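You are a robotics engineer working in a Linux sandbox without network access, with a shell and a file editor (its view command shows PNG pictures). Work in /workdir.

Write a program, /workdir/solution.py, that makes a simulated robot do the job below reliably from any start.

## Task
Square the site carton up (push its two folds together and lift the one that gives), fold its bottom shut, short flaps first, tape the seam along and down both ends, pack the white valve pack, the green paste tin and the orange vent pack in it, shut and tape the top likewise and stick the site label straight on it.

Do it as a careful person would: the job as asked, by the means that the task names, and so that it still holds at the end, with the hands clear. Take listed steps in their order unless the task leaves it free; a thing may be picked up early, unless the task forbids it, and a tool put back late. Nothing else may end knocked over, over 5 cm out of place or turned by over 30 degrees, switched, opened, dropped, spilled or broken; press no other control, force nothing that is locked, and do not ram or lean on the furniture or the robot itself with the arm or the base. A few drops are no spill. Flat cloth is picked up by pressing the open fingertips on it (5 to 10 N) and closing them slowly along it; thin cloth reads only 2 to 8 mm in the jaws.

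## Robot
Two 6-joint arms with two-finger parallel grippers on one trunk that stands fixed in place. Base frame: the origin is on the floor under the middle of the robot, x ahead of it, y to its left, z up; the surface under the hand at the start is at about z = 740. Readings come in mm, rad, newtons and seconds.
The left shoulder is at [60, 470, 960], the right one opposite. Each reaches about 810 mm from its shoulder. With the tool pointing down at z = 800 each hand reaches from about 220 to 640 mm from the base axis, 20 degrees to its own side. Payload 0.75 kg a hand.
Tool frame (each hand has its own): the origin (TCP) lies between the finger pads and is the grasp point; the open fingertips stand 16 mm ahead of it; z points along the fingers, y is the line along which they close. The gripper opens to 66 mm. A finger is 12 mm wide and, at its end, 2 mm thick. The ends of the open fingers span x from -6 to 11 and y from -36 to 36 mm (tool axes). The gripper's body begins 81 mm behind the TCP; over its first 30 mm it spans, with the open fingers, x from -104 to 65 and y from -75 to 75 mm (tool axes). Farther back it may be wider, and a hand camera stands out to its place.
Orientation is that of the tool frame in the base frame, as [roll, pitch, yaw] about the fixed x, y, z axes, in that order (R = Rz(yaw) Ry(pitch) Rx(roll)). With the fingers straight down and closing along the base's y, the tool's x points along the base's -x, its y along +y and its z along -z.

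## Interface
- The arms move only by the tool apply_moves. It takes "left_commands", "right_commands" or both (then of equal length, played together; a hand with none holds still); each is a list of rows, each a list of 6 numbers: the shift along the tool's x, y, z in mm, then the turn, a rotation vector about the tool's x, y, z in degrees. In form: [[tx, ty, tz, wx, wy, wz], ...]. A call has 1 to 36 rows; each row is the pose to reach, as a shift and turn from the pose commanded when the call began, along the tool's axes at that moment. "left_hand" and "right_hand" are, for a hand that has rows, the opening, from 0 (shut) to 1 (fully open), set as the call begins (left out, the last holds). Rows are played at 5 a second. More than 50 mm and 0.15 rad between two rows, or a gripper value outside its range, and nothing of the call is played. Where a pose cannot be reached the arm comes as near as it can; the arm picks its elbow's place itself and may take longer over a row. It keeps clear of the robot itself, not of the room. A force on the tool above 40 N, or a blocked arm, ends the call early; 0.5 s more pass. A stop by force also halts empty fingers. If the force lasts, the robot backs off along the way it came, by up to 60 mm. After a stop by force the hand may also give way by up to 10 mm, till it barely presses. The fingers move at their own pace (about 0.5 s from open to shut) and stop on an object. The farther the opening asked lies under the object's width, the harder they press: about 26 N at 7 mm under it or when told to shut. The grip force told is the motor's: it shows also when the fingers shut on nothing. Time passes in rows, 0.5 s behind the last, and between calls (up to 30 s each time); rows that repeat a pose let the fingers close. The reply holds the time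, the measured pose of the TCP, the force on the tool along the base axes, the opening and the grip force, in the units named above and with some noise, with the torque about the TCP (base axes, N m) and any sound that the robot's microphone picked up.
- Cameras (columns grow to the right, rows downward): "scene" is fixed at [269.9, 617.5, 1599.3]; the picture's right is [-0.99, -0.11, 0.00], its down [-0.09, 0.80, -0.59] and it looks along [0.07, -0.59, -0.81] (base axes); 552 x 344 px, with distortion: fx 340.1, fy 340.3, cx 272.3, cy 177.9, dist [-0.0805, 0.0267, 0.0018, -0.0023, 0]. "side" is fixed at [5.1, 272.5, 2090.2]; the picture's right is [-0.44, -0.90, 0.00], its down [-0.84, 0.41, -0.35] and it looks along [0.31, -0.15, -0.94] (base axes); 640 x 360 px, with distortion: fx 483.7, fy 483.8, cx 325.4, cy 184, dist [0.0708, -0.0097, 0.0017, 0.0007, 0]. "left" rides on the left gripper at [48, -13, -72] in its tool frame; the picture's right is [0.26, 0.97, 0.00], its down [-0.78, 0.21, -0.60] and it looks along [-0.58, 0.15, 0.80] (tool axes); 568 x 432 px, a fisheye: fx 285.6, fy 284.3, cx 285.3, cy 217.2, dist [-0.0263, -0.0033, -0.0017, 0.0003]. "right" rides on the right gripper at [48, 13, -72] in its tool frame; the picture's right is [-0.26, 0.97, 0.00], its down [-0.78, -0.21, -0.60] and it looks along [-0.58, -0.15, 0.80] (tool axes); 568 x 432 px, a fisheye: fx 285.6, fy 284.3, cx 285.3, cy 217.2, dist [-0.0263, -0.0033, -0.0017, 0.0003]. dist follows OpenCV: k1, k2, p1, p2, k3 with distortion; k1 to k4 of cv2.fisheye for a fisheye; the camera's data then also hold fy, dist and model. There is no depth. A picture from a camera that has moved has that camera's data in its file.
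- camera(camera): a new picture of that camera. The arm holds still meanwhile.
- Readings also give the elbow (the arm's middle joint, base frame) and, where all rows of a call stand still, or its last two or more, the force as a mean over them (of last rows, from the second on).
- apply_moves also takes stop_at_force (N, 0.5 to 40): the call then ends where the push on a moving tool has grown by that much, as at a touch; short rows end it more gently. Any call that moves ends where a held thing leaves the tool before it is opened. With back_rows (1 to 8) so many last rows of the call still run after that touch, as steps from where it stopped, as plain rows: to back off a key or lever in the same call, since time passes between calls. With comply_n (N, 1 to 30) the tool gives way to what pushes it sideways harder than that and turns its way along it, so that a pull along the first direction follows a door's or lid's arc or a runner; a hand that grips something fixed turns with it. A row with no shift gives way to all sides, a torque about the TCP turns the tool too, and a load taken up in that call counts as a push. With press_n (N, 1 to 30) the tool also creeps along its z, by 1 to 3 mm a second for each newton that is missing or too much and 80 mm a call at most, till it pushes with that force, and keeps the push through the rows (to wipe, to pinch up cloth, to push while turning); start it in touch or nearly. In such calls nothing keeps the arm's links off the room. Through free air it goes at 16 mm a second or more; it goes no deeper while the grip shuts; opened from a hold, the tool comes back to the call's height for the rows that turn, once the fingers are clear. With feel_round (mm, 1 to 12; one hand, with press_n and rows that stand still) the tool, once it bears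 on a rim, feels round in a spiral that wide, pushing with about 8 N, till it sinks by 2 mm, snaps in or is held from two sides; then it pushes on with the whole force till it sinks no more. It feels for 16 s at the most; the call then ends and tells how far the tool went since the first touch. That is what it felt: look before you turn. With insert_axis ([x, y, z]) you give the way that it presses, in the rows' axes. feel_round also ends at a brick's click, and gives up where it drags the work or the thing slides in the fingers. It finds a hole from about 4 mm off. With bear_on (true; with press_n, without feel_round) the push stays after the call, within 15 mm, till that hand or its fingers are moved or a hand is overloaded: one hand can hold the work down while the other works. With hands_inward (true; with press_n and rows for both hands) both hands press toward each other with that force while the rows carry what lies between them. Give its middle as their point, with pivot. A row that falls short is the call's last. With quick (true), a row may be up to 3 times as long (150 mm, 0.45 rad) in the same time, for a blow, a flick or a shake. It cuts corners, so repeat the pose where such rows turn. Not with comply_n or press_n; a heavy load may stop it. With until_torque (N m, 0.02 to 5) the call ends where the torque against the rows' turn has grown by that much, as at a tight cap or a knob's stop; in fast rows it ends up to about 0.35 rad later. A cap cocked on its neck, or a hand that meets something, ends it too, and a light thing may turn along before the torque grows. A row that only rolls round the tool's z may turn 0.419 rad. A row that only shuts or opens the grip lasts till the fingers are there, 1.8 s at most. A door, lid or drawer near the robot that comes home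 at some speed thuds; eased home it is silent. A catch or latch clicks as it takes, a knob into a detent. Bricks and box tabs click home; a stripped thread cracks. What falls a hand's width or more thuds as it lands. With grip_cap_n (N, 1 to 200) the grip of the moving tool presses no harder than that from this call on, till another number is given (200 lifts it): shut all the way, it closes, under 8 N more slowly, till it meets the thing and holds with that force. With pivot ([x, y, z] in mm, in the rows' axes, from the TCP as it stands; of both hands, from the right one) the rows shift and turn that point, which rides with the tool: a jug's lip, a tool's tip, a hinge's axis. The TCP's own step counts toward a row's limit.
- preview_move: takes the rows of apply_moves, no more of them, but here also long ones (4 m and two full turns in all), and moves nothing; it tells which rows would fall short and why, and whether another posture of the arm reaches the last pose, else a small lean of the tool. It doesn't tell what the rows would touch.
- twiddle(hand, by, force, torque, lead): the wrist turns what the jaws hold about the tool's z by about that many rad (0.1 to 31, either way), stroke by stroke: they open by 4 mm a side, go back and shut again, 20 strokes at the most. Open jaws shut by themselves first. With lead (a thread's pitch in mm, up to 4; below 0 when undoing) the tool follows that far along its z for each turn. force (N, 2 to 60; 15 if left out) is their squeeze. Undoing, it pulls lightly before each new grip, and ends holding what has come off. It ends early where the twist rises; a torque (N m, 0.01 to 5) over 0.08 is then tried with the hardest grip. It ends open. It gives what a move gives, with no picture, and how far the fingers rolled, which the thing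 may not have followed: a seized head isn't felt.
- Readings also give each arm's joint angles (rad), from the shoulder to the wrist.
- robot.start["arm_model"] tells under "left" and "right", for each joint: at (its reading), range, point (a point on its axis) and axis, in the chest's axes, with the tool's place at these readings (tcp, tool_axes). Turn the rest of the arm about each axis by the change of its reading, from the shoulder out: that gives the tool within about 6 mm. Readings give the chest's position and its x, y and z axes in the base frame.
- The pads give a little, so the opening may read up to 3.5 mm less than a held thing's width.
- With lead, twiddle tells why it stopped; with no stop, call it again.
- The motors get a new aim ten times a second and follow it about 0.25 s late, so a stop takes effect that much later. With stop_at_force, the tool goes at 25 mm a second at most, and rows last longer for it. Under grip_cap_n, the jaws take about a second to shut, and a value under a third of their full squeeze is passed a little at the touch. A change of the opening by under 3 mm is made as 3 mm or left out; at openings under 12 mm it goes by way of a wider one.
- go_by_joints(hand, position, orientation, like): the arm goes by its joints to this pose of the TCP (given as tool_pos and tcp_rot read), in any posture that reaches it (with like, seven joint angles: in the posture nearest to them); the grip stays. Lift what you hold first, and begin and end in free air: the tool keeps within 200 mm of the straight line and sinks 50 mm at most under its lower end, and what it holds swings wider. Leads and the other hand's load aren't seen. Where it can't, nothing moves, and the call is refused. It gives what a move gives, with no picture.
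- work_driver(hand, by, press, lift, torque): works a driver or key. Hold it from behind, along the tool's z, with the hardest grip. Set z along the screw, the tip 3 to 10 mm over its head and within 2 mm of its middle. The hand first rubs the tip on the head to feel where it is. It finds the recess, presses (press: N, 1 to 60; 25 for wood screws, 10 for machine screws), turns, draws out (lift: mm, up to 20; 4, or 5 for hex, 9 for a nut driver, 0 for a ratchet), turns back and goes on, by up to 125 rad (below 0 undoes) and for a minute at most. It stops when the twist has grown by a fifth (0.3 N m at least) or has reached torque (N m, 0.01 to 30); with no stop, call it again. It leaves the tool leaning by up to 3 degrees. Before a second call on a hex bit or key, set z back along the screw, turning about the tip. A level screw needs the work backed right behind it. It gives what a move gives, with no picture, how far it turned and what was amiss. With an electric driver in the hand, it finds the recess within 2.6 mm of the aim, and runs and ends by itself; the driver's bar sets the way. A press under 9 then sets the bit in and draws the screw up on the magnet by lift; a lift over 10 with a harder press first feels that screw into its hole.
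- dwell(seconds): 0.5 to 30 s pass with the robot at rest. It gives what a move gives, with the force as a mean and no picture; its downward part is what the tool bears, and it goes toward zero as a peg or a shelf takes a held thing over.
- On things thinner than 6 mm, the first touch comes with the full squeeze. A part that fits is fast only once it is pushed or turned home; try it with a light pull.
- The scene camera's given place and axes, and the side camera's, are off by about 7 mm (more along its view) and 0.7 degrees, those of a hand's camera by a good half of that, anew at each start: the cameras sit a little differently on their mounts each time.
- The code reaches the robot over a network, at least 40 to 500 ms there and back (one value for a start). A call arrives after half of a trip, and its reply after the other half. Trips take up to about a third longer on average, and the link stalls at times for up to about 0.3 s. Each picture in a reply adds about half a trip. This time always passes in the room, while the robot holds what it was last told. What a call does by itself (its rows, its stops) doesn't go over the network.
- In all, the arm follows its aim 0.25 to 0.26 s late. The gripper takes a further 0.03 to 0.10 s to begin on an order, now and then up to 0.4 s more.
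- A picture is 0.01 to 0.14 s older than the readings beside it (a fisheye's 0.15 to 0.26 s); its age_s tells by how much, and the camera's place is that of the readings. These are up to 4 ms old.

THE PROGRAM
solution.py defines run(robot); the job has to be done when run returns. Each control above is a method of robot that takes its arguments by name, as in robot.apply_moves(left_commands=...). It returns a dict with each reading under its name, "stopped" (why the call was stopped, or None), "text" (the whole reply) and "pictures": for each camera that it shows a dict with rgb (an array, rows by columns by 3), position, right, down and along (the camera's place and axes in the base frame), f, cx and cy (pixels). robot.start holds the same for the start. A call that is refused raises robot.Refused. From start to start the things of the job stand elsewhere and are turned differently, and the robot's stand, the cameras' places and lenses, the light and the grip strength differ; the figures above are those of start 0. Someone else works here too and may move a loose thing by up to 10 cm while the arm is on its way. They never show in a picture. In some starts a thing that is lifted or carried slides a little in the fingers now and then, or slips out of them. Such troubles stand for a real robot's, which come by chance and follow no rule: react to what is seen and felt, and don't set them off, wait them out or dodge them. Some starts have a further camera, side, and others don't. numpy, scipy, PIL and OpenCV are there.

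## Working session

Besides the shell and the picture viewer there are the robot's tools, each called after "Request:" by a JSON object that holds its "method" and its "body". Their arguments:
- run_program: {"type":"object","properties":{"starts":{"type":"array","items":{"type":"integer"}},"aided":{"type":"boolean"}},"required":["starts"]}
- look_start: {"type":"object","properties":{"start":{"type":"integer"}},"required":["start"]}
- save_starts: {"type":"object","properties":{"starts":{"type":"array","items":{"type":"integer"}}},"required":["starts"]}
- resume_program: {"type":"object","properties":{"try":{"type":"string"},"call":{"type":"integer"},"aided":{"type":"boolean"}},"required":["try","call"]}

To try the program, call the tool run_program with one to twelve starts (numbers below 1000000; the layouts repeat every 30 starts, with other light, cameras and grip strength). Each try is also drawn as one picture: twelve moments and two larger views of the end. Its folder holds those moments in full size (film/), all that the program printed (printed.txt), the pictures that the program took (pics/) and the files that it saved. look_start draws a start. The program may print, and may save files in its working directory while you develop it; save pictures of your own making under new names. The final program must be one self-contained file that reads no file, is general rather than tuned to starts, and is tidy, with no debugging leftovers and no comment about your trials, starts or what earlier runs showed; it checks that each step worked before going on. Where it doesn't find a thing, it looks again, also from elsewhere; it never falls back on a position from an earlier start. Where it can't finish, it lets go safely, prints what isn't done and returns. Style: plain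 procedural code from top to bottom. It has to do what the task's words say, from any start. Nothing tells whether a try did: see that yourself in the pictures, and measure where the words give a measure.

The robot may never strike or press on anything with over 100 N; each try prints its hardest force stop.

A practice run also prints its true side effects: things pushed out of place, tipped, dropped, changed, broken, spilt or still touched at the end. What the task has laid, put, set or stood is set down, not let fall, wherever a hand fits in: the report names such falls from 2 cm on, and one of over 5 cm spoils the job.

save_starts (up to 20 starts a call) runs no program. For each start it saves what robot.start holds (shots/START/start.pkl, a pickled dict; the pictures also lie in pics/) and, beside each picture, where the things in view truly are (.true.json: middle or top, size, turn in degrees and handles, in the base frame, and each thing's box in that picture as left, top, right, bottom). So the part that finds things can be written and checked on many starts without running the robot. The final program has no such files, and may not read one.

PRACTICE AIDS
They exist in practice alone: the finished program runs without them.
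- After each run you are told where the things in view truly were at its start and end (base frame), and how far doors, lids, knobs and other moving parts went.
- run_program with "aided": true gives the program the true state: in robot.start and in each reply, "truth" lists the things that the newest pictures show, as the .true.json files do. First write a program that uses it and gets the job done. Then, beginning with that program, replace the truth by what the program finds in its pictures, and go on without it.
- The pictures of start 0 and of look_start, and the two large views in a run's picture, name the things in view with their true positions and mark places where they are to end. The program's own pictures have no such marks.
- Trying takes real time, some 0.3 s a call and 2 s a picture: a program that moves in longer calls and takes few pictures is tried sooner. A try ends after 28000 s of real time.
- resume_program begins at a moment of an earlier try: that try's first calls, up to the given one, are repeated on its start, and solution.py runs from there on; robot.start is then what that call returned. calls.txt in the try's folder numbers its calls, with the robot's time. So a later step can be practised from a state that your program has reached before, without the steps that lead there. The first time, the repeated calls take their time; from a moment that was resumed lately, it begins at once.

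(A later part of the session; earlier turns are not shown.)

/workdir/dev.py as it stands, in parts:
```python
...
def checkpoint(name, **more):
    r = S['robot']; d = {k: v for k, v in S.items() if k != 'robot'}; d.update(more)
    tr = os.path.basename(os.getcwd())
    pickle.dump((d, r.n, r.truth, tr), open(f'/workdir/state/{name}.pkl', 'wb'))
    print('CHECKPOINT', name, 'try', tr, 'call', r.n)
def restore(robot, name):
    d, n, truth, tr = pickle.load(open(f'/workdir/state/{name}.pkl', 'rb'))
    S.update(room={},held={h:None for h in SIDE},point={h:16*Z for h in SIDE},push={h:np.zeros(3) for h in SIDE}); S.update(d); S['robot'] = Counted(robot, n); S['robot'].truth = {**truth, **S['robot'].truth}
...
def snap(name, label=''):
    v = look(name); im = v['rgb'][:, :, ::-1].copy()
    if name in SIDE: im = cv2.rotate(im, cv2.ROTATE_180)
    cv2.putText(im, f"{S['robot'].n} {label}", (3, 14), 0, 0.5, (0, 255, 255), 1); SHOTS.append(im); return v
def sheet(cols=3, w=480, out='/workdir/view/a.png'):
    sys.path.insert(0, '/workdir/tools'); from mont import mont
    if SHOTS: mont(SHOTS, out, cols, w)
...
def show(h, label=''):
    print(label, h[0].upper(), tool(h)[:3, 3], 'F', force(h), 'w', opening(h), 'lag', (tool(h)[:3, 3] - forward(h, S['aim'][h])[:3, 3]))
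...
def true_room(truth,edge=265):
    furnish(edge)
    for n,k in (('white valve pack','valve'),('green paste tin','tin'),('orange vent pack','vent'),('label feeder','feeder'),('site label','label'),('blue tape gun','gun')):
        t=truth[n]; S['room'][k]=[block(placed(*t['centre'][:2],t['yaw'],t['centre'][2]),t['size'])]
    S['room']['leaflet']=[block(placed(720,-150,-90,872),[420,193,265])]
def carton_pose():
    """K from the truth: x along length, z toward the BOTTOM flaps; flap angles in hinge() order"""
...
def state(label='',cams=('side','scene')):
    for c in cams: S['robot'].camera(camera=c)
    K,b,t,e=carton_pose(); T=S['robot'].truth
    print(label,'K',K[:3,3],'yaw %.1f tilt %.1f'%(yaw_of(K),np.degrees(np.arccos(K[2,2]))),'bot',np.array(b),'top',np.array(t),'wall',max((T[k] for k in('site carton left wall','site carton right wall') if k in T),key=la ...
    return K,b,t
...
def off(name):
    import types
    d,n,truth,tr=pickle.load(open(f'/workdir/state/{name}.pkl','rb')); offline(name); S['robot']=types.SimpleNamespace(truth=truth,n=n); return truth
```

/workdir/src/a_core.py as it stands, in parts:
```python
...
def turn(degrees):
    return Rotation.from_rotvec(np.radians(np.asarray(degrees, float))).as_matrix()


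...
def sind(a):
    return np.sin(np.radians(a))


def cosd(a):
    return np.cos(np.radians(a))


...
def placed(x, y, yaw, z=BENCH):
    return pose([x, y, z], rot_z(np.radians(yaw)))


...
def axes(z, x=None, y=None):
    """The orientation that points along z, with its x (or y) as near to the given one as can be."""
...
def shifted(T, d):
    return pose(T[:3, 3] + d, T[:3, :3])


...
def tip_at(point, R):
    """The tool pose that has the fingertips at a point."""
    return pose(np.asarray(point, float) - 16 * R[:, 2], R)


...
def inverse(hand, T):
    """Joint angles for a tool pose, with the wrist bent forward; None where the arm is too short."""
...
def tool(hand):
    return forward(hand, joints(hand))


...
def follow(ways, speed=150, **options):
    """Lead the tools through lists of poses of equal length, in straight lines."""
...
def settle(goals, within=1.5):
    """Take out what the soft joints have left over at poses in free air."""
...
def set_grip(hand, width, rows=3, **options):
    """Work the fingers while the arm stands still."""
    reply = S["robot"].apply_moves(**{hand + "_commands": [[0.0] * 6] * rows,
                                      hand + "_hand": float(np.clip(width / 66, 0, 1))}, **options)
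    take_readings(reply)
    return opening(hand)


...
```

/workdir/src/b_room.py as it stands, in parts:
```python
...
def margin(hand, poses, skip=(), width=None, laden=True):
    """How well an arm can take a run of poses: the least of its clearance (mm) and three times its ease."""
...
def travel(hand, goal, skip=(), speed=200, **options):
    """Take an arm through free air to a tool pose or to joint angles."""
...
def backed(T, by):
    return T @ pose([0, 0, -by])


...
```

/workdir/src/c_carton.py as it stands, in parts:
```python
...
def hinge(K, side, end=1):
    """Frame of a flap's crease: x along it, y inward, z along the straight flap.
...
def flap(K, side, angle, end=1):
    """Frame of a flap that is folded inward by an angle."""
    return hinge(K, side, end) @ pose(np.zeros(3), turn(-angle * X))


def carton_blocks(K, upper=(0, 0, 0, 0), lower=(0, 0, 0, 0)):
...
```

```bash
cd /workdir && cat src/b_room.py src/c_carton.py dev.py plan1.py
```

```text
# ---------------------------------------------------------------- keeping clear

def lattice(xs, ys, zs, radius):
    return np.array([[x, y, z, radius] for x in xs for y in ys for z in zs], float)


FINGER = np.vstack([lattice(np.array([-1, 0, 1]) * wide, [r, thick - r], [z], r) for z, wide, thick, r in (
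    (14, 4, 2, 1), (4, 6, 6, 2), (-8, 9, 10, 3), (-20, 11, 14, 4), (-34, 14, 21, 5), (-48, 18, 26, 6),
    (-64, 18, 26, 6))])
HAND = np.vstack([lattice([-11, 11], np.linspace(-64, 64, 9), [-86], 11),
                  lattice([30, 52], [-22, 0, 22], [-80], 14),
                  lattice([-46, -65, -84, -103], [-11, 11], [-107, -125], 11),
                  lattice([0], [0], np.linspace(-125, -205, 5), 38)])


def grip_balls(width):
    """The gripper as balls (x, y, z, radius) in the tool frame."""
    finger = FINGER + [0, width / 2, 0, 0]
    return np.vstack([finger, finger * [1, -1, 1, 1], HAND])


def moved(T, balls):
    return np.column_stack([at(T, balls[:, :3]), balls[:, 3]])


def arm_balls(hand, q, width=None, laden=True):
    upper, fore, _, T = links(hand, q)
    held = [moved(T, S["held"][hand])] if laden and S["held"][hand] is not None else []
    return np.vstack([moved(T, grip_balls(opening(hand) if width is None else width)),
                      moved(fore, lattice([0], [0], np.linspace(0, 280, 8), 38)),
                      moved(upper, lattice([0], [0], [180, 240, 290], 45))] + held)


def block(T, size, centre=(0, 0, 0)):
    return inv(T @ pose(centre)), np.asarray(size, float) / 2


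def room(skip=()):
    return [b for name, blocks in S["room"].items() if name not in skip for b in blocks]


def distance(balls, blocks):
    """The least distance between some balls and some blocks."""
    if not blocks:
        return 999.0
    back, half = np.array([b[0] for b in blocks]), np.array([b[1] for b in blocks])
    d = np.abs(balls[:, :3] @ back[:, :3, :3].transpose(0, 2, 1) + back[:, None, :3, 3]) - half[:, None]
    return (np.linalg.norm(np.maximum(d, 0), axis=2) + np.minimum(d.max(2), 0) - balls[:, 3]).min()


def apart(a, b):
    a, b = a[a[:, 3] > 4.5], b[b[:, 3] > 4.5]
    d2 = (a[:, :3] ** 2).sum(1)[:, None] + (b[:, :3] ** 2).sum(1) - 2 * a[:, :3] @ b[:, :3].T
    return (np.sqrt(np.maximum(d2, 0)) - a[:, 3:] - b[:, 3]).min()


def other(hand):
    return "left" if hand == "right" else "right"


def ease(q):
    """Degrees to the nearest joint limit or stretched joint, where the wrist's counts as well."""
    return leeway(q) if q is None else min(leeway(q), np.degrees(q[4]) - 8)


def margin(hand, poses, skip=(), width=None, laden=True):
    """How well an arm can take a run of poses: the least of its clearance (mm) and three times its ease."""
    path = [inverse(hand, T) for T in poses]
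    least = 3 * min(ease(q) for q in path)
    if least < 0:
        return least - 50
    if len(path) > 1 and np.abs(np.diff(path, axis=0)).max() > 1.7:
        return -50.0
    blocks = room(skip)
    return min(least, *(distance(arm_balls(hand, q, width, laden), blocks) for q in path))


def route(hand, goal, skip=(), keep=25.0):
    """Corners of a way in joint angles that keeps clear of the room and the other arm."""
    start, blocks, partner = S["aim"][hand], room(skip), arm_balls(other(hand), S["aim"][other(hand)])

    def free(q):
        balls = arm_balls(hand, q)
        return min(distance(balls, blocks), apart(balls, partner) - 10)

    ends = [(q, free(q) - 2) for q in (start, goal)]

    def passable(a, b):
        count = int(np.abs(b - a) @ [600, 600, 500, 250, 300, 150] / 25) + 2
        way = np.linspace(a, b, count)
        for q in way[np.argsort(np.arange(count) * 0.618 % 1)]:
            if free(q) < min(keep, *(there + 40 * np.abs(q - end).max() for end, there in ends)):
                return False
        return True

    if passable(start, goal):
        return [start, goal]
    chance = np.random.default_rng(0)
    trees = [[[start]], [[goal]]]
    for k in range(900):
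        mine, theirs = trees[k % 2], trees[1 - k % 2]
        way = mine[chance.integers(len(mine))]
        lift = np.array([0, -0.5, -0.2, 0, 0, 0]) * chance.random()
        q = way[-1] + (theirs[0][0] - way[-1]) * chance.random() * 0.5 + lift + chance.normal(0, 0.08 + k / 2500, 6)
        if ease(q) < 2 or not passable(way[-1], q):
            continue
        mine.append(way + [q])
        for rest in sorted(theirs, key=lambda w: np.abs(w[-1] - q).sum())[:2]:
            if passable(q, rest[-1]):
                corners = mine[-1] + rest[::-1] if k % 2 == 0 else rest + mine[-1][::-1]
                short = [0]
                while short[-1] < len(corners) - 1:
                    i = short[-1]
                    short.append(next(j for j in range(len(corners) - 1, i, -1)
                                      if j == i + 1 or passable(corners[i], corners[j])))
                return [corners[i] for i in short]
    raise Trouble(f"no clear way was found for the {hand} arm")


def travel(hand, goal, skip=(), speed=200, **options):
    """Take an arm through free air to a tool pose or to joint angles."""
    corners = route(hand, solved(hand, [goal])[0] if goal.shape == (4, 4) else goal, skip)
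    for k, q in enumerate(corners[1:]):
        stopped = swing({hand: q}, speed, **options)
        if stopped:
            raise Trouble(f"the {hand} arm was stopped on its way: {stopped}")


def backed(T, by):
    return T @ pose([0, 0, -by])


def furnish(edge):
    """The fixed things: the bench from its front edge on, and the robot's own stand."""
    S["room"]["bench"] = [block(pose([edge + 400, 0, BENCH - 100]), [800, 2400, 200])]
    S["room"]["stand"] = [block(pose([-10, 0, 735]), [400, 1300, 200])]


# ---------------------------------------------------------------- the carton's shape

LENGTH, WIDTH, HEIGHT, BOARD, FLAP = 227.0, 157.0, 105.5, 3.5, 76.0
STILTS = 51.0 + FLAP  # height of the carton's middle when it stands on straight flaps


def hinge(K, side, end=1):
    """Frame of a flap's crease: x along it, y inward, z along the straight flap.

    K is the carton's middle, with x along its length and z toward the end that is worked on.
    Sides 0 and 2 (along +x and -x) are the short ones."""
    out = rot_z(side * np.pi / 2) @ X
    reach, rise = ((LENGTH - BOARD) / 2, 47.0) if side % 2 == 0 else ((WIDTH - BOARD) / 2, 51.0)
    return K @ pose(out * reach + end * rise * Z, axes(end * Z, y=-out))


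def flap(K, side, angle, end=1):
    """Frame of a flap that is folded inward by an angle."""
    return hinge(K, side, end) @ pose(np.zeros(3), turn(-angle * X))


def carton_blocks(K, upper=(0, 0, 0, 0), lower=(0, 0, 0, 0)):
    blocks = []
    for side in range(4):
        span = (WIDTH if side % 2 == 0 else LENGTH) - 2 * BOARD
        blocks.append(block(hinge(K, side), [span, BOARD, 100], [0, 0, -49]))
        blocks += [block(flap(K, side, folds[side], end), [span - 4, BOARD, FLAP], [0, 0, FLAP / 2])
                   for end, folds in ((1, upper), (-1, lower))]
    return blocks
"""development harness: loads src/*.py into one namespace, logs calls, saves checkpoints for resume"""
import glob, pickle, os, json, sys, time
for _f in sorted(glob.glob('/workdir/src/*.py')):
    exec(compile(open(_f).read(), _f, 'exec'), globals())
np.set_printoptions(precision=1, suppress=True, linewidth=200)
class Counted:
    def __init__(s, robot, n=0): s.r = robot; s.n = n; s.start = robot.start; s.Refused = robot.Refused; s.truth = {}; s.note(robot.start); s.log=[]
    def note(s, r):
        for t in r.get('truth') or []: s.truth[t['name']] = dict(t, call=s.n)
    def __getattr__(s, k):
        f = getattr(s.r, k)
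        def g(**kw):
            s.n += 1; r = f(**kw); s.note(r); s.fresh = r.get('truth')
            if r.get('stopped'): print('  [call', s.n, 'stopped:', r['stopped'][:100], ']')
            extra = [l for l in r.get('text', '').split('\n') if l and not l.startswith(('clock', 'left_', 'right_', 'chest', 'taken', 'left joints', 'right joints','stop'))]
            if extra: print('  [call', s.n, extra, ']')
            return r
        return g
def checkpoint(name, **more):
    r = S['robot']; d = {k: v for k, v in S.items() if k != 'robot'}; d.update(more)
    tr = os.path.basename(os.getcwd())
    pickle.dump((d, r.n, r.truth, tr), open(f'/workdir/state/{name}.pkl', 'wb'))
    print('CHECKPOINT', name, 'try', tr, 'call', r.n)
def restore(robot, name):
    d, n, truth, tr = pickle.load(open(f'/workdir/state/{name}.pkl', 'rb'))
    S.update(room={},held={h:None for h in SIDE},point={h:16*Z for h in SIDE},push={h:np.zeros(3) for h in SIDE}); S.update(d); S['robot'] = Counted(robot, n); S['robot'].truth = {**truth, **S['robot'].truth}
def offline(name):
    d, n, truth, tr = pickle.load(open(f'/workdir/state/{name}.pkl', 'rb')); S.update(room={},held={h:None for h in SIDE}); S.update(d); return truth
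def startno(): return int(os.getcwd().split('start')[-1].split('_')[0])
SHOTS = []
def snap(name, label=''):
    v = look(name); im = v['rgb'][:, :, ::-1].copy()
    if name in SIDE: im = cv2.rotate(im, cv2.ROTATE_180)
    cv2.putText(im, f"{S['robot'].n} {label}", (3, 14), 0, 0.5, (0, 255, 255), 1); SHOTS.append(im); return v
def sheet(cols=3, w=480, out='/workdir/view/a.png'):
    sys.path.insert(0, '/workdir/tools'); from mont import mont
    if SHOTS: mont(SHOTS, out, cols, w)
def tru(name): return S['robot'].truth[name]
def carton_truth():
    s = ''
    for t in S['robot'].fresh or []:
        n = t['name']
        if n == 'site carton': s += f" C{t['centre']} y{t['yaw']} t{t['tilt']}"
        elif n.startswith('site carton') and 'now' in t: s += ' ' + ''.join(w[0] if w != 'back' else 'k' for w in n.split()[2:4]) + f"={t['now']:.0f}"
    return s
def show(h, label=''):
    print(label, h[0].upper(), tool(h)[:3, 3], 'F', force(h), 'w', opening(h), 'lag', (tool(h)[:3, 3] - forward(h, S['aim'][h])[:3, 3]))
def look_from(hand, target, way, dist, up=None):
    """tool pose whose camera looks at target along way"""
    best=None
    for roll in range(0,360,15):
        R=axes(way,x=turn(unit(way)*roll)@np.cross(way,[0.3,0.1,1.0]))
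        T=pose(np.array(target)-unit(way)*dist,R)@inv(S['mount'][hand]); q=inverse(hand,T)
        if leeway(q)>5:
            sc=T[2,3]+0.5*at(T,[0,0,-200])[2]-20*abs(q-S['aim'][hand]).max()
            if best is None or sc>best[0]: best=(sc,q)
def gunpose():
    t=tru('blue tape gun'); return placed(*t['centre'][:2],t['yaw'],t['centre'][2])
def gun_true(cam='right'):
    """full pose of the gun from the truth (centre, handle, yaw, tilt), started from the expected one"""
    S['robot'].camera(camera=cam); t=tru('blue tape gun')
    if t['call']!=S['robot'].n: S['robot'].camera(camera='scene'); t=tru('blue tape gun')
    R0=(tool('right')@inv(S['grasp']))[:3,:3]; c=np.array(t['centre']); h=np.array(t['handles'][0])-c
    def res(w):
        R=turn(w)@R0
        return np.r_[(R@[-93,-18,0]-h)/0.5,(np.degrees(np.arccos(np.clip(R[2,2],-1,1)))-t['tilt'])/0.4,wrap(yaw_of(R)-t['yaw'])*np.hypot(*R[:2,0])/0.4,w/50]
    return pose(c,turn(least_squares(res,np.zeros(3)).x)@R0)
def slip(label=''):
    G=gun_true(); E=tool('right')@inv(S['grasp']); D=inv(E)@G
    print(label,'slip: at grip',at(D,S['grasp'][:3,3])-S['grasp'][:3,3],'rot(gun axes)',angles(D[:3,:3]),'roller',at(G,[141,-50,0]),'w',opening('right'),'F',force('right'),'ff',S['reply']['right_finger_force']); return G
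def grasp(s,sign=1,x=-62,z=-2):
    return pose([x,-18,z],axes([sind(s),0,-cosd(s)],x=sign*np.array([cosd(s),0,sind(s)])))
def gun_at(pt,fwd,p):
    xg=fwd*cosd(p)-Z*sind(p); yg=fwd*sind(p)+Z*cosd(p); R=np.column_stack([xg,yg,np.cross(xg,yg)])
    return pose(pt-R@[141,-50,0],R)

def true_room(truth,edge=265):
    furnish(edge)
    for n,k in (('white valve pack','valve'),('green paste tin','tin'),('orange vent pack','vent'),('label feeder','feeder'),('site label','label'),('blue tape gun','gun')):
        t=truth[n]; S['room'][k]=[block(placed(*t['centre'][:2],t['yaw'],t['centre'][2]),t['size'])]
    S['room']['leaflet']=[block(placed(720,-150,-90,872),[420,193,265])]
def carton_pose():
    """K from the truth: x along length, z toward the BOTTOM flaps; flap angles in hinge() order"""
    T=S['robot'].truth; n=S['robot'].n; pts=[]; loc=[]
    for side,w in ((0,'right'),(1,'back'),(2,'left'),(3,'front')):
        for end,e in ((1,'bottom'),(-1,'top')):
            t=T.get(f'site carton {w} {e} flap')
            if t and t['call']>=n-3:
                H=hinge(np.eye(4),side,end); pts+=[t['pivot'],t['centre']]; loc+=[H[:3,3],at(flap(np.eye(4),side,t['now'],end),[0,0,38])]
    pts,loc=np.array(pts,float),np.array(loc)
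    R=Rotation.align_vectors(pts-pts.mean(0),loc-loc.mean(0))[0].as_matrix(); K=pose(pts.mean(0)-R@loc.mean(0),R)
    fl=lambda e:[T.get(f'site carton {w} {e} flap',{}).get('now',0) for w in ('right','back','left','front')]
    return K,fl('bottom'),fl('top'),np.abs(at(K,loc)-pts).max()
def state(label='',cams=('side','scene')):
    for c in cams: S['robot'].camera(camera=c)
    K,b,t,e=carton_pose(); T=S['robot'].truth
    print(label,'K',K[:3,3],'yaw %.1f tilt %.1f'%(yaw_of(K),np.degrees(np.arccos(K[2,2]))),'bot',np.array(b),'top',np.array(t),'wall',max((T[k] for k in('site carton left wall','site carton right wall') if k in T),key=lambda t:t['call'])['now'],'err %.0f'%e,[t['name'] for t in S['robot'].fresh if 'tape' in t['name'] and 'gun' not in t['name']] or '')
    return K,b,t
def why(hand,poses,skip=(),width=None):
    out=[]
    for T in poses:
        q=inverse(hand,T)
        if q is None: out.append('far'); continue
        b=arm_balls(hand,q,width); d={n:distance(b,bl) for n,bl in S['room'].items() if n not in skip}
        j=np.argmin(np.minimum(q-LOW,HIGH-q)); d[f'ease(q{j+1},q3={np.degrees(q[2]):.0f},q5={np.degrees(q[4]):.0f})']=3*ease(q); n=min(d,key=d.get); out.append(f'{n}:{d[n]:.0f}')
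    return ' '.join(out)
def off(name):
    import types
    d,n,truth,tr=pickle.load(open(f'/workdir/state/{name}.pkl','rb')); offline(name); S['robot']=types.SimpleNamespace(truth=truth,n=n); return truth
from dev import *
def plan_up(K,K1,hand='right'):
    H=hinge(K,1); res=[]
    way=[shifted(between(K,K1,t),[0,0,h]) for t,h in((0,0),(0,25),(.25,60),(.5,55),(.75,40),(1,15),(1,0))]
    for u in (-60,-30,0,30,60):
      for a in (-30,-20,-10,0,10,20):
        for sg in (1,-1):
          for pitch in (0,20):
            def at_depth(dp,tl):
                R=turn(tl*X)@axes([sind(a),0,-cosd(a)],y=sg*Y)
                return H@tip_at([u-(88-dp)*np.tan(np.radians(a)),0,FLAP-dp],R)
            entry=[at_depth(dp,tl*pitch) for dp,tl in((-20,1),(20,.8),(50,.35),(88,0))]; P=entry[-1]
            carry=[W@inv(K)@P for W in way]+[backed(K1@inv(K)@P,105)]
            m=min(margin(hand,entry+carry,skip=['carton'],width=36),10+margin(hand,entry,width=36)*3)
            res.append((m-abs(a)/3-abs(u)/10-pitch/5,u,a,sg,pitch,entry,carry))
    return max(res,key=lambda r:r[0])
if __name__=='__main__':
    true_room(off('ov4')); K,b,t,e=carton_pose(); S['room']['carton']=carton_blocks(K,b,t)
    for K1 in (placed(390,-150,-35,BENCH+STILTS),placed(390,-170,-35,BENCH+STILTS)):
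        r=plan_up(K,K1); print(r[:5],why('right',r[5]+r[6],['carton'],36))
```

```bash
cd /workdir && cat solution.py && ls runs | tail -8 && ls runs/$(ls runs | tail -1) && ls view && cat shots/4/pics/*scene*.true.json 2>/dev/null | head -c 6000
```

```text
import sys; sys.path.insert(0,'/workdir')
from dev import *
def run(robot):
    restore(robot,'up4'); hand='right'
    K,b,t=state('start'); S['room']['carton']=carton_blocks(K,b,t)
    u=K[:3,0]; R=axes(-Z+0.15*K[:3,1],y=u); R=max((R,R@rot_z(np.pi)),key=lambda R:margin(hand,[tip_at([450,-200,950],R)],skip=['carton']))
    def P(K,a,r=60,off=0): return tip_at(at(flap(K,0,a),[0,-BOARD/2-2-off,r]),R)
    travel(hand,shifted(P(K,0,off=22),60*Z),grip={hand:0}); follow({hand:[P(K,0,off=22)]},60)
    a0=0
    for top in (30,60,90,115,140):
        follow({hand:[P(K,a,r=60 if a<100 else 50) for a in np.linspace(a0,top,6)]},40); K2,b,t=state(f'at {top}',['side']); 
        if top>=90: snap('scene')
        follow({hand:[P(K,a,off=o) for a,o in ((top-20,0),(max(top-65,0),12))]},40); K,b,t=state('  released',['side']); a0=b[0]
    S['robot'].dwell(seconds=20); state('later',['side']); snap('scene')
    sheet(2,552)
019_start4
020_start4
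021_start4
022_start4
023_start4
024_start4
025_start4
026_start4
calls.txt
film
film.png
pics
printed.txt
solution.py
a.png
b.png
{"time_s": 0.0, "things": [{"name": "site carton", "centre": [415.0, -75.0, 742.0], "size": [220.0, 101.0, 4.0], "yaw": -90.0, "tilt": 0, "foot_top_z": [740.0, 743.0]}, {"name": "white valve pack", "centre": [558.0, 272.0, 759.0], "size": [95.0, 48.0, 38.0], "yaw": -89.0, "tilt": 0, "foot_top_z": [740.0, 778.0], "box": [256, 86, 277, 103]}, {"name": "site carton inside", "top": [370.0, -75.0, 818.0], "size": [208.0, 138.0], "yaw": -90.0}, {"name": "green paste tin", "centre": [315.0, 92.0, 758.0], "size": [53.0, 53.0, 36.0], "yaw": 2.0, "tilt": 0, "foot_top_z": [740.0, 776.0], "box": [190, 149, 211, 172]}, {"name": "orange vent pack", "centre": [402.0, 265.0, 756.0], "size": [60.0, 42.0, 32.0], "yaw": -163.0, "tilt": 0, "foot_top_z": [740.0, 772.0], "box": [206, 102, 231, 124]}, {"name": "site label", "centre": [530.0, 150.0, 815.0], "size": [76.0, 114.0, 0.0], "yaw": -90.0, "tilt": 0, "foot_top_z": [814.0, 816.0], "box": [247, 103, 293, 129]}, {"name": "label feeder", "centre": [556.0, 150.0, 777.0], "size": [120.0, 118.0, 75.0], "yaw": -90.0, "tilt": 0, "foot_top_z": [740.0, 815.0], "box": [254, 97, 304, 150]}, {"name": "site carton left bottom flap", "centre": [330.0, -40.0, 748.0], "handles": [[300.0, -64.0, 749.0]], "moves": "turns", "axis": [0.0, -1.0, 0.03], "pivot": [368.0, -40.0, 748.0], "now": 0.0, "shut_open": [90.0, 0.0], "box": [197, 175, 237, 226]}, {"name": "site carton front bottom flap", "centre": [326.0, -75.0, 742.0], "handles": [[296.0, -39.0, 742.0]], "moves": "turns", "axis": [0.0, 1.0, 0.0], "pivot": [364.0, -75.0, 742.0], "now": 0.0, "shut_open": [90.0, 0.0], "box": [196, 182, 236, 228]}, {"name": "site carton back bottom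 flap", "centre": [326.0, -225.0, 751.0], "handles": [[296.0, -261.0, 751.0]], "moves": "turns", "axis": [0.0, -1.0, 0.0], "pivot": [364.0, -225.0, 751.0], "now": 0.0, "shut_open": [90.0, 0.0], "box": [205, 220, 259, 313]}, {"name": "site carton left wall", "centre": [415.0, -40.0, 748.0], "moves": "turns", "axis": [-1.0, 0.0, 0.0], "pivot": [415.0, -115.0, 749.0], "now": 2.0, "shut_open": [90.0, 0.0], "box": [224, 167, 273, 219]}, {"name": "site carton right bottom flap", "centre": [330.0, -260.0, 744.0], "handles": [[300.0, -236.0, 744.0]], "moves": "turns", "axis": [0.0, 1.0, -0.03], "pivot": [368.0, -260.0, 744.0], "now": -0.0, "shut_open": [90.0, 0.0], "box": [226, 302, 259, 313]}, {"name": "site carton back wall", "centre": [415.0, -225.0, 751.0], "moves": "turns", "axis": [-1.0, 0.0, 0.0], "pivot": [415.0, -335.0, 749.0], "now": 178.0, "shut_open": [90.0, 0.0], "box": [235, 209, 305, 304]}, {"name": "site carton right wall", "centre": [415.0, -260.0, 744.0], "moves": "turns", "axis": [-1.0, 0.0, 0.0], "pivot": [415.0, -185.0, 743.0], "now": 2.0, "shut_open": [90.0, 0.0], "box": [262, 292, 302, 304]}, {"name": "site carton left top flap", "centre": [500.0, -40.0, 748.0], "handles": [[530.0, -40.0, 748.0]], "moves": "turns", "axis": [0.0, 1.0, -0.03], "pivot": [462.0, -40.0, 748.0], "now": 0.0, "shut_open": [90.0, 0.0], "box": [258, 161, 302, 209]}, {"name": "site carton front top flap", "centre": [504.0, -75.0, 742.0], "handles": [[534.0, -75.0, 742.0]], "moves": "turns", "axis": [0.0, -1.0, 0.0], "pivot": [466.0, -75.0, 742.0], "now": 0.0, "shut_open": [90.0, 0.0], "box": [276, 162, 303, 210]}]}
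```

View /workdir/start0/pics/000_scene.png

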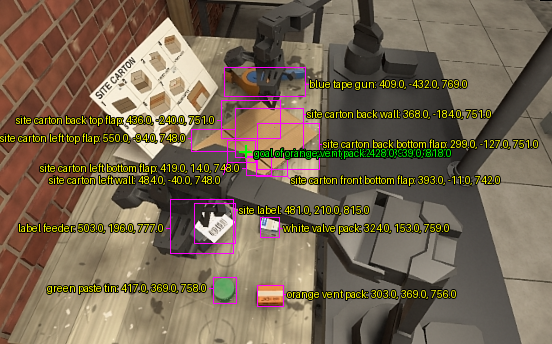

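```bash
cd /workdir && cat > plan2.py <<'E'
from dev import *
def flap_way(K,side,a_list,r_list,t_list,lean,flip,u=0,off=0,across=False):
    """fingertip poses on the outer face of a flap; t = tilt inward from straight down, lean = tilt along the crease"""
    H=hinge(K,side); out=[]
    for a,r,t in zip(a_list,r_list,t_list):
        z=turn(lean*Y)@np.array([0,sind(t),-cosd(t)])
        R=axes(z,x=flip*X) if across else axes(z,y=flip*X)
        p=at(inv(H)@flap(K,side,a),[u,-BOARD/2-(2 if across else 5)-off,r])
        out.append(H@tip_at(p,R))
    return out
if __name__=='__main__':
    true_room(off('up4')); K,b,t,e=carton_pose(); print(K[:3,3],b,t)
    A=[0,45,90,115,135,150]; r=[58,58,55,50,45,40]
    for K in (K,placed(390,-130,-35,866),placed(390,-100,-35,866)):
      print(K[:3,3])
      for hand,side in (('left',2),('right',0)):
        res=[]
        for t1 in (0,10,20,30):
         for t0 in (20,35):
          for lean in (-30,-20,-10,0,10,20,30):
            for flip in (1,-1):
                W=flap_way(K,side,A,r,np.linspace(t0,t1,6),lean,flip)
                res.append((round(margin(hand,W,width=40)),t0,t1,lean,flip))
        for t1 in (0,10,20,30): print(hand,sorted([x for x in res if x[2]==t1],reverse=True)[:3])
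E
python plan2.py
```

```text
[ 400.  -168.   866.2] [0.2, 1.2, 1.3, 1.1] [0.4, -6.9, 12.1, 1.1]
[ 400.  -168.   866.2]
left [(-320, 35, 0, 30, 1), (-320, 35, 0, 30, -1), (-320, 35, 0, 20, 1)]
left [(-4, 35, 10, -20, 1), (-4, 35, 10, -20, -1), (-6, 35, 10, -30, 1)]
left [(-3, 35, 20, 0, 1), (-3, 35, 20, 0, -1), (-4, 35, 20, -10, 1)]
left [(-3, 35, 30, 0, 1), (-3, 35, 30, 0, -1), (-4, 35, 30, -10, 1)]
right [(45, 20, 0, -30, -1), (42, 20, 0, -20, -1), (41, 35, 0, -30, -1)]
right [(46, 20, 10, -30, -1), (43, 20, 10, -20, -1), (41, 35, 10, -30, -1)]
right [(46, 20, 20, -30, -1), (43, 20, 20, -20, -1), (41, 35, 20, -30, -1)]
right [(47, 20, 30, -30, -1), (44, 20, 30, -20, -1), (41, 35, 30, -30, -1)]
[ 390. -130.  866.]
left [(-4, 35, 0, -20, 1), (-4, 35, 0, -20, -1), (-4, 35, 0, -30, 1)]
left [(-3, 20, 10, -10, 1), (-3, 20, 10, -10, -1), (-4, 35, 10, 0, 1)]
left [(-3, 35, 20, 0, 1), (-3, 35, 20, 0, -1), (-3, 20, 20, 0, 1)]
left [(-3, 35, 30, 0, 1), (-3, 35, 30, 0, -1), (-3, 20, 30, 0, 1)]
right [(11, 35, 0, -30, 1), (11, 35, 0, -30, -1), (11, 20, 0, -30, 1)]
right [(12, 35, 10, -30, 1), (12, 35, 10, -30, -1), (12, 20, 10, -30, 1)]
right [(13, 35, 20, -30, 1), (13, 35, 20, -30, -1), (13, 20, 20, -30, 1)]
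right [(14, 35, 30, -30, 1), (14, 35, 30, -30, -1), (14, 20, 30, -30, 1)]
[ 390. -100.  866.]
left [(-2, 35, 0, 0, 1), (-2, 35, 0, 0, -1), (-2, 20, 0, 0, 1)]
left [(-3, 35, 10, 0, 1), (-3, 35, 10, 0, -1), (-3, 20, 10, 10, 1)]
left [(-3, 35, 20, 0, 1), (-3, 35, 20, 0, -1), (-3, 35, 20, -10, 1)]
left [(-4, 35, 30, 10, 1), (-4, 35, 30, 10, -1), (-4, 35, 30, 0, 1)]
right [(-2, 35, 0, -20, 1), (-2, 35, 0, -20, -1), (-2, 35, 0, -30, 1)]
right [(-2, 35, 10, -30, 1), (-2, 35, 10, -30, -1), (-2, 20, 10, -30, 1)]
right [(-2, 35, 20, -30, 1), (-2, 35, 20, -30, -1), (-2, 20, 20, -30, 1)]
right [(-2, 35, 30, -30, 1), (-2, 35, 30, -30, -1), (-2, 20, 30, -30, 1)]
```

```bash
cd /workdir && cat > exp.py <<'E'
from plan2 import *
true_room(off('up4')); K,b,t,e=carton_pose()
A=[0,45,90,115,135,150]; r=[58,58,55,50,45,40]
for t0,t1,lean,flip in((35,20,0,1),(35,10,-20,1),(35,20,-20,1),(35,20,-35,1),(45,30,-20,1)):
    W=flap_way(K,2,A,r,np.linspace(t0,t1,6),lean,flip); print(why('left',W,width=40))
print(np.degrees(inverse('left',W[0])))
E
python exp.py
```

```text
ease(q2,q3=60,q5=59):56 ease(q2,q3=39,q5=69):23 ease(q2,q3=24,q5=74):2 carton:-1 carton:-3 carton:-3
carton:67 ease(q6,q3=57,q5=50):51 carton:15 carton:-2 carton:-4 carton:-4
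carton:67 carton:55 carton:15 carton:-3 carton:-4 carton:-4
ease(q6,q3=84,q5=25):5 ease(q6,q3=70,q5=33):-6 ease(q6,q3=64,q5=36):-14 ease(q6,q3=65,q5=37):-8 ease(q6,q3=67,q5=39):-6 ease(q6,q3=67,q5=41):-8
ease(q5,q3=84,q5=28):59 carton:55 carton:16 carton:-2 carton:-3 carton:-5
[  71.5   24.5   83.8  -29.2   27.8 -128.8]
```

```bash
cd /workdir && cat > solution.py <<'E'
import sys; sys.path.insert(0,'/workdir')
from plan2 import *
def run(robot):
    restore(robot,'up4')
    K,b,t=state('start'); S['room']['carton']=carton_blocks(K,b,t)
    cfg={'left':(2,35,15,-15,1),'right':(0,25,10,-20,-1)}
    def way(h,A,off=0):
        side,t0,t1,lean,flip=cfg[h]; A=np.array(A,float)
        return flap_way(K,side,A,np.interp(A,[0,45,90,150],[58,58,55,40]),np.interp(A,[0,150],[t0,t1]),lean,flip,off=off)
    for h in cfg:
        P=way(h,[0],20)[0]; travel(h,shifted(P,50*Z),grip={h:44})
    follow({h:way(h,[0],20) for h in cfg},60); settle({h:way(h,[0],20)[0] for h in cfg})
    a0=0
    for top in (60,90,115,135,150):
        follow({h:way(h,np.linspace(a0,top,7)) for h in cfg},40); state(f'at {top}',['side'])
        for h in cfg: show(h)
        if top in(90,135): snap('scene')
        lo=max(top-70,10)
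        follow({h:way(h,np.linspace(top,lo,4))+way(h,[lo],10) for h in cfg},40); K2,b,t=state('  released',['side']); a0=lo
    S['robot'].dwell(seconds=20); state('later',['side']); snap('scene'); snap('left')
    checkpoint('sh4')
    sheet(2,552)
E
```

```text
(no output)
```

Request:
{"method": "resume_program", "body": {"try": "025_start4", "call": 162, "aided": true}}

```text
start 4: the program ran to its end; ended at 376 s after 36 calls; force stops 0; side effects: site carton front bottom is still touched; site carton left bottom is still touched; picture: runs/027_start4/film.png
truly, at the start (base frame, mm): site carton middle [415.0, -75.0, 742.0], turned -90.0 degrees; white valve pack middle [558.0, 272.0, 759.0], turned -89.0 degrees; site carton inside top [370.0, -75.0, 818.0], turned -90.0 degrees; green paste tin middle [315.0, 92.0, 758.0], turned 2.0 degrees; orange vent pack middle [402.0, 265.0, 756.0], turned -163.0 degrees; site label middle [530.0, 150.0, 815.0], turned -90.0 degrees; label feeder middle [556.0, 150.0, 777.0], turned -90.0 degrees; site carton left bottom flap middle [330.0, -40.0, 748.0], turned to 0.0 degrees (shut 90.0, open 0.0); site carton front bottom flap middle [326.0, -75.0, 742.0], turned to 0.0 degrees (shut 90.0, open 0.0); site carton back bottom flap middle [326.0, -225.0, 751.0], turned to 0.0 degrees (shut 90.0, open 0.0); site carton left wall middle [415.0, -40.0, 748.0], turned to 2.0 degrees (shut 90.0, open 0.0); site carton right bottom flap middle [330.0, -260.0, 744.0], turned to -0.0 degrees (shut 90.0, open 0.0); site carton back wall middle [415.0, -225.0, 751.0], turned to 178.0 degrees (shut 90.0, open 0.0); site carton right wall middle [415.0, -260.0, 744.0], turned to 2.0 degrees (shut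 90.0, open 0.0); site carton left top flap middle [500.0, -40.0, 748.0], turned to 0.0 degrees (shut 90.0, open 0.0); site carton front top flap middle [504.0, -75.0, 742.0], turned to 0.0 degrees (shut 90.0, open 0.0)
truly, at the end (base frame, mm): site carton middle [479.0, -169.0, 878.0], turned 45.0 degrees; white valve pack middle [558.0, 272.0, 759.0], turned -89.0 degrees; site carton inside top [428.0, -113.0, 925.0], turned 45.0 degrees; green paste tin middle [315.0, 125.0, 758.0], turned 9.0 degrees; orange vent pack middle [402.0, 265.0, 756.0], turned -163.0 degrees; site label middle [530.0, 151.0, 815.0], turned -91.0 degrees; site carton front bottom flap middle [484.0, -165.0, 967.0], turned to 1.9 degrees (shut 90.0, open 0.0); site carton left bottom flap middle [393.0, -168.0, 970.0], turned to -0.8 degrees (shut 90.0, open 0.0); site carton left wall middle [387.0, -171.0, 885.0], turned to 53.3 degrees (shut 90.0, open 0.0); site carton left top flap middle [386.0, -174.0, 801.0], turned to 8.2 degrees (shut 90.0, open 0.0); site carton back bottom flap middle [462.0, -15.0, 963.0], turned to 1.4 degrees (shut 90.0, open 0.0); site carton back wall middle [455.0, -18.0, 874.0], turned to 126.7 degrees (shut 90.0, open 0.0); site carton front top flap middle [474.0, -174.0, 790.0], turned to -2.9 degrees (shut 90.0, open 0.0); site carton back top flap middle [445.0, -18.0, 786.0], turned to -7.4 degrees (shut 90.0, open 0.0); site carton right bottom flap middle [552.0, -13.0, 952.0], turned to 0.6 degrees (shut 90.0, open 0.0); site carton right wall middle [546.0, -16.0, 867.0], turned to 53.3 degrees (shut 90.0, open 0.0)
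truly, parts that move: site carton left bottom flap turns from 90 (shut) to 0 (open) degrees: 0 at the start, -1.1 to 2.1 on the way, -0.8 at the end; site carton front bottom flap turns from 90 (shut) to 0 (open) degrees: 0 at the start, 0 to 2.2 on the way, 1.9 at the end; site carton back bottom flap turns from 90 (shut) to 0 (open) degrees: 0 at the start, -1.2 to 1.5 on the way, 1.4 at the end; site carton left wall turns from 90 (shut) to 0 (open) degrees: 2 at the start, 2 to 88.7 on the way, 53.3 at the end; site carton right bottom flap turns from 90 (shut) to 0 (open) degrees: -0 at the start, -0 to 2 on the way, 0.6 at the end; site carton back wall turns from 90 (shut) to 0 (open) degrees: 178 at the start, 91.3 to 178 on the way, 126.7 at the end; site carton right wall turns from 90 (shut) to 0 (open) degrees: 2 at the start, 2 to 88.7 on the way, 53.3 at the end; site carton left top flap turns from 90 (shut) to 0 (open) degrees: 0 at the start, 0 to 12.1 on the way, 8.2 at the end
start K [ 400.  -168.   866.2] yaw -34.8 tilt 0.1 bot [0.2 1.2 1.3 1.1] top [ 0.4 -6.9 12.1  1.1] wall 88.7 err 1 
at 60 K [ 410.  -165.2  866.3] yaw 7.4 tilt 0.8 bot [ 1.4 -0.4  2.1  0. ] top [ 0.4 -6.9  7.1 -4.2] wall 36.6 err 47 
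 L [ 332.5 -125.9  964.5] F [-9.4 14.8 -3.5] w 44.4 lag [0. 0. 0.]
 R [ 459.7 -214.5  962.2] F [10.1  1.7  0. ] w 43.7 lag [0. 0. 0.]
  released K [ 394.4 -152.2  872.8] yaw 11.5 tilt 2.9 bot [ 1.4 -1.2  0.3  0.6] top [ 0.4 -7.3  8.2 -1.3] wall 65.4 err 24 
at 90 K [ 445.2 -137.3  866.5] yaw 30.0 tilt 3.1 bot [ 1.   1.3 -0.1  1.6] top [ 0.4 -7.3  8.2 -4.2] wall 44.2 err 39 
 L [ 345.9 -130.4  941. ] F [-11.   16.2  -2. ] w 44.4 lag [0. 0. 0.]
 R [ 451.6 -214.4  935.7] F [9.5 1.3 1.5] w 43.7 lag [0. 0. 0.]
  released K [ 454.  -123.1  866.5] yaw 31.1 tilt 1.7 bot [ 0.9  1.3 -0.1  1.5] top [ 0.4 -6.7  8.1 -1.4] wall 63.6 err 22 
at 115 K [ 459.  -115.2  866.5] yaw 31.0 tilt 3.0 bot [ 0.9  1.5 -0.4  2.2] top [ 0.4 -6.7  7.8 -3.5] wall 47.3 err 37 
 L [ 343.3 -128.   931.6] F [-0.3 -1.2 10.2] w 43.7 lag [0. 0. 0.]
 R [ 454.3 -213.2  915.6] F [3.2 0.1 3.6] w 43.7 lag [0. 0. 0.]
  released K [ 465.6 -104.6  866.4] yaw 33.4 tilt 1.7 bot [ 0.9  1.4 -0.4  1.4] top [ 0.4 -7.   8.2 -1.3] wall 63.7 err 21 
at 135 K [ 465.4 -115.1  870.3] yaw 31.1 tilt 5.0 bot [ 0.8  1.5 -1.1  1.6] top [ 0.4 -6.9  7.7 -2.2] wall 56.4 err 28 
 L [ 336.8 -123.7  931.9] F [  6.6 -12.2  11.3] w 43.7 lag [0. 0. 0.]
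 R [ 462.8 -218.2  902.6] F [ 1.  -0.8  3. ] w 43.7 lag [0. 0. 0.]
  released K [475.  -96.5 866.4] yaw 29.7 tilt 2.2 bot [ 0.8  1.4 -1.   1.5] top [ 0.4 -7.4  7.9 -1.9] wall 59.1 err 26 
at 150 K [483.3 -97.8 868.6] yaw 29.7 tilt 3.1 bot [0.8 1.5 0.3 1.5] top [ 0.4 -6.5  8.2 -1.5] wall 67.5 err 19 
 L [ 331.7 -114.3  910.9] F [  7.2 -15.2   4.3] w 44.4 lag [0. 0. 0.]
 R [ 469.2 -223.   896.1] F [-4.2 -1.7  0.8] w 43.7 lag [0. 0. 0.]
  released K [469.5 -97.2 876.4] yaw 30.1 tilt 4.8 bot [ 0.6  1.4 -0.8  1.9] top [ 0.4 -7.4  8.2 -2.9] wall 53.3 err 31 
later K [469.5 -97.2 876.4] yaw 30.1 tilt 4.8 bot [ 0.6  1.4 -0.8  1.9] top [ 0.4 -7.4  8.2 -2.9] wall 53.3 err 31 
CHECKPOINT sh4 try 027_start4 call 198
```

View /workdir/view/a.png

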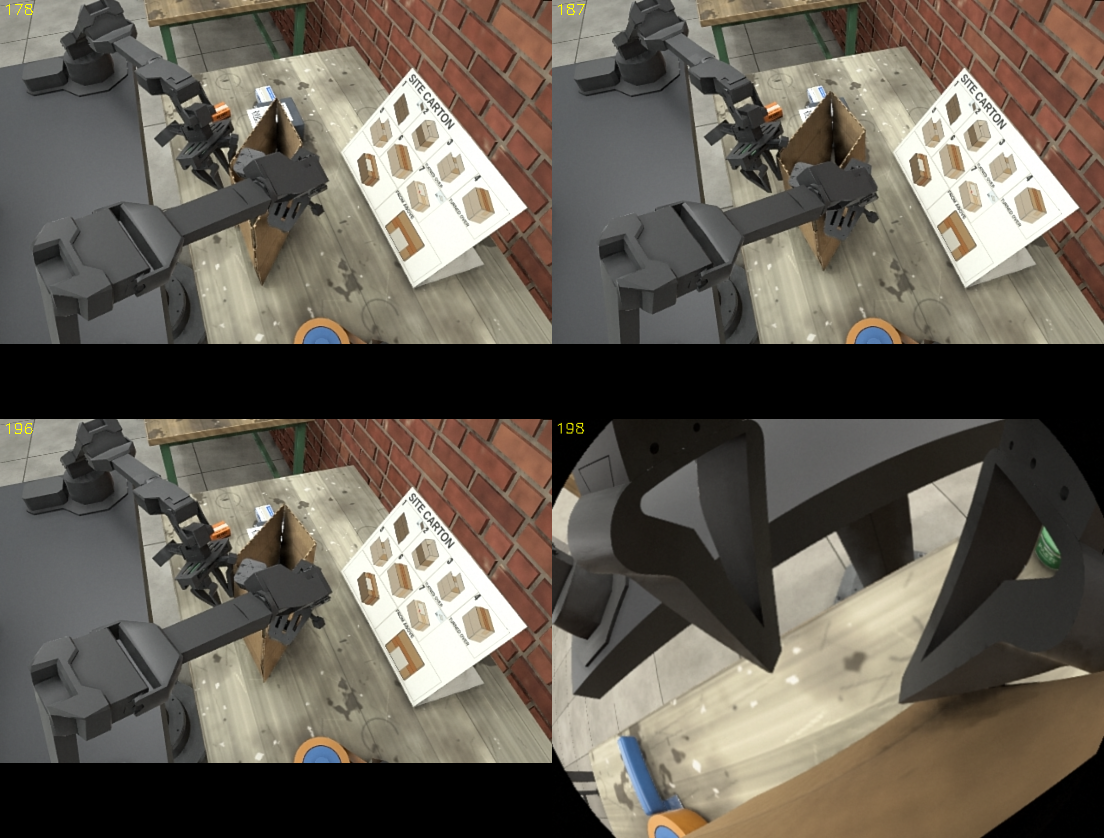

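```bash
cd /workdir
cat > plan2.py <<'E'
from dev import *
def finger_on(K,side,a,tilt,r,w,lean,sg,u=0):
    """tool pose whose outer finger's tip lies on the flap's outer face; tilt = lean of the hand's body inward"""
    H=hinge(K,side); R=turn(-tilt*X)@axes([sind(lean),0,-cosd(lean)],y=sg*Y)
    p=at(inv(H)@flap(K,side,a),[u,-BOARD/2,r])
    return H@tip_at(p+R[:,1]*sg*w/2,R)
def score(hand,K,side,steps,lean,sg,u,folds):
    m=999
    for a,tilt,r,w in steps:
        f=list(folds); f[side]=a; bl=carton_blocks(K,f); del bl[side*3+1]; S['room']['carton']=bl
        m=min(m,margin(hand,[finger_on(K,side,a,tilt,r,w,lean,sg,u)],width=w))
    return m
if __name__=='__main__':
    true_room(off('up4')); K,b,t,e=carton_pose()
    for side,folds in((2,[0,0,0,0]),(0,[0,0,90,0]),(0,[0,0,0,0]),(2,[90,0,0,0])):
      for top in (45,55,65):
        steps=[(0,0,54,3.5),(top/2,top/2,54,3.5),(top,top,54,3.5),(top+5,top-20,54,20),(90,0,54,34),(135,0,46,34)]
        res=sorted(((round(score('right',K,side,steps,lean,sg,u,folds)),lean,sg,u) for lean in(-30,-15,0,15,30) for sg in(1,-1) for u in(-40,-20,0,20,40)),reverse=True)
        print(side,folds,top,res[:4])
E
python plan2.py
```

```text
2 [0, 0, 0, 0] 45 [(14, -15, -1, -40), (7, -30, -1, -40), (6, -15, -1, -20), (3, 0, -1, -40)]
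2 [0, 0, 0, 0] 55 [(9, -15, -1, -40), (7, -30, -1, -40), (6, -15, -1, -20), (3, 0, -1, -40)]
2 [0, 0, 0, 0] 65 [(-8, -30, -1, 40), (-13, 15, -1, 40), (-13, 15, -1, 20), (-13, 15, -1, 0)]
0 [0, 0, 90, 0] 45 [(14, 15, 1, 40), (7, 30, 1, 40), (6, 15, 1, 20), (3, 0, 1, 40)]
0 [0, 0, 90, 0] 55 [(9, 15, 1, 40), (7, 30, 1, 40), (6, 15, 1, 20), (3, 0, 1, 40)]
0 [0, 0, 90, 0] 65 [(-5, 0, 1, 40), (-5, 0, 1, 20), (-6, 0, 1, 0), (-7, 15, 1, 40)]
0 [0, 0, 0, 0] 45 [(14, 15, 1, 40), (7, 30, 1, 40), (6, 15, 1, 20), (3, 0, 1, 40)]
0 [0, 0, 0, 0] 55 [(9, 15, 1, 40), (7, 30, 1, 40), (6, 15, 1, 20), (3, 0, 1, 40)]
0 [0, 0, 0, 0] 65 [(-8, 30, 1, -40), (-8, 30, -1, -40), (-13, 15, 1, 40), (-13, 15, 1, 20)]
2 [90, 0, 0, 0] 45 [(14, -15, -1, -40), (7, -30, -1, -40), (6, -15, -1, -20), (3, 0, -1, -40)]
2 [90, 0, 0, 0] 55 [(9, -15, -1, -40), (7, -30, -1, -40), (6, -15, -1, -20), (3, 0, -1, -40)]
2 [90, 0, 0, 0] 65 [(-5, 0, -1, 0), (-5, 0, -1, -20), (-5, 0, -1, -40), (-7, -15, -1, -20)]
```

```bash
cd /workdir && cat > solution.py <<'E'
import sys; sys.path.insert(0,'/workdir')
from plan2 import *
def run(robot):
    restore(robot,'up4'); h='right'
    for side,lean,sg,u in((2,-15,-1,-30),(0,15,1,30)):
        K,b,t=state('start'); S['room']['carton']=carton_blocks(K,b,t)
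        F=lambda a,tilt,r,w: finger_on(K,side,a,tilt,r,w,lean,sg,u)
        P=F(0,0,52,3.5); travel(h,backed(P,50),grip={h:40}); follow({h:[P]},60); settle({h:P}); print('w',set_grip(h,0,4)); state('pinched',['side'])
        follow({h:[F(a,a,52,3.5) for a in np.linspace(0,53,7)]},70); state('at 53',['side']); show(h)
        if side==2: snap('scene')
        for a,tilt,w in((57,42,11),(62,30,19),(72,15,28),(90,0,34)):
            follow({h:[F(a,tilt,52,w)]},60,grip={h:w}); state(f'at {a}',['side'])
        show(h)
        if side==2: snap('scene')
        for top in((90,115,135,150) if side==2 else (140,)):
            r=lambda a:np.interp(a,[90,150],[52,42])
            follow({h:[F(a,0,r(a),34) for a in np.linspace(90,top,4)]},50); state(f'at {top}',['side']); show(h)
            follow({h:[F(a,0,r(a),34) for a in np.linspace(top,top-62,4)]},50); state('  released',['side'])
            if side==2 and top<150: follow({h:[F(a,0,r(a),34) for a in np.linspace(top-62,90,4)]},50)
        follow({h:[shifted(tool(h),100*Z)]},80); state('clear'); snap('scene')
    S['robot'].dwell(seconds=20); state('later')
    checkpoint('sh4')
    sheet(2,552)
E
```

```text
(no output)
```

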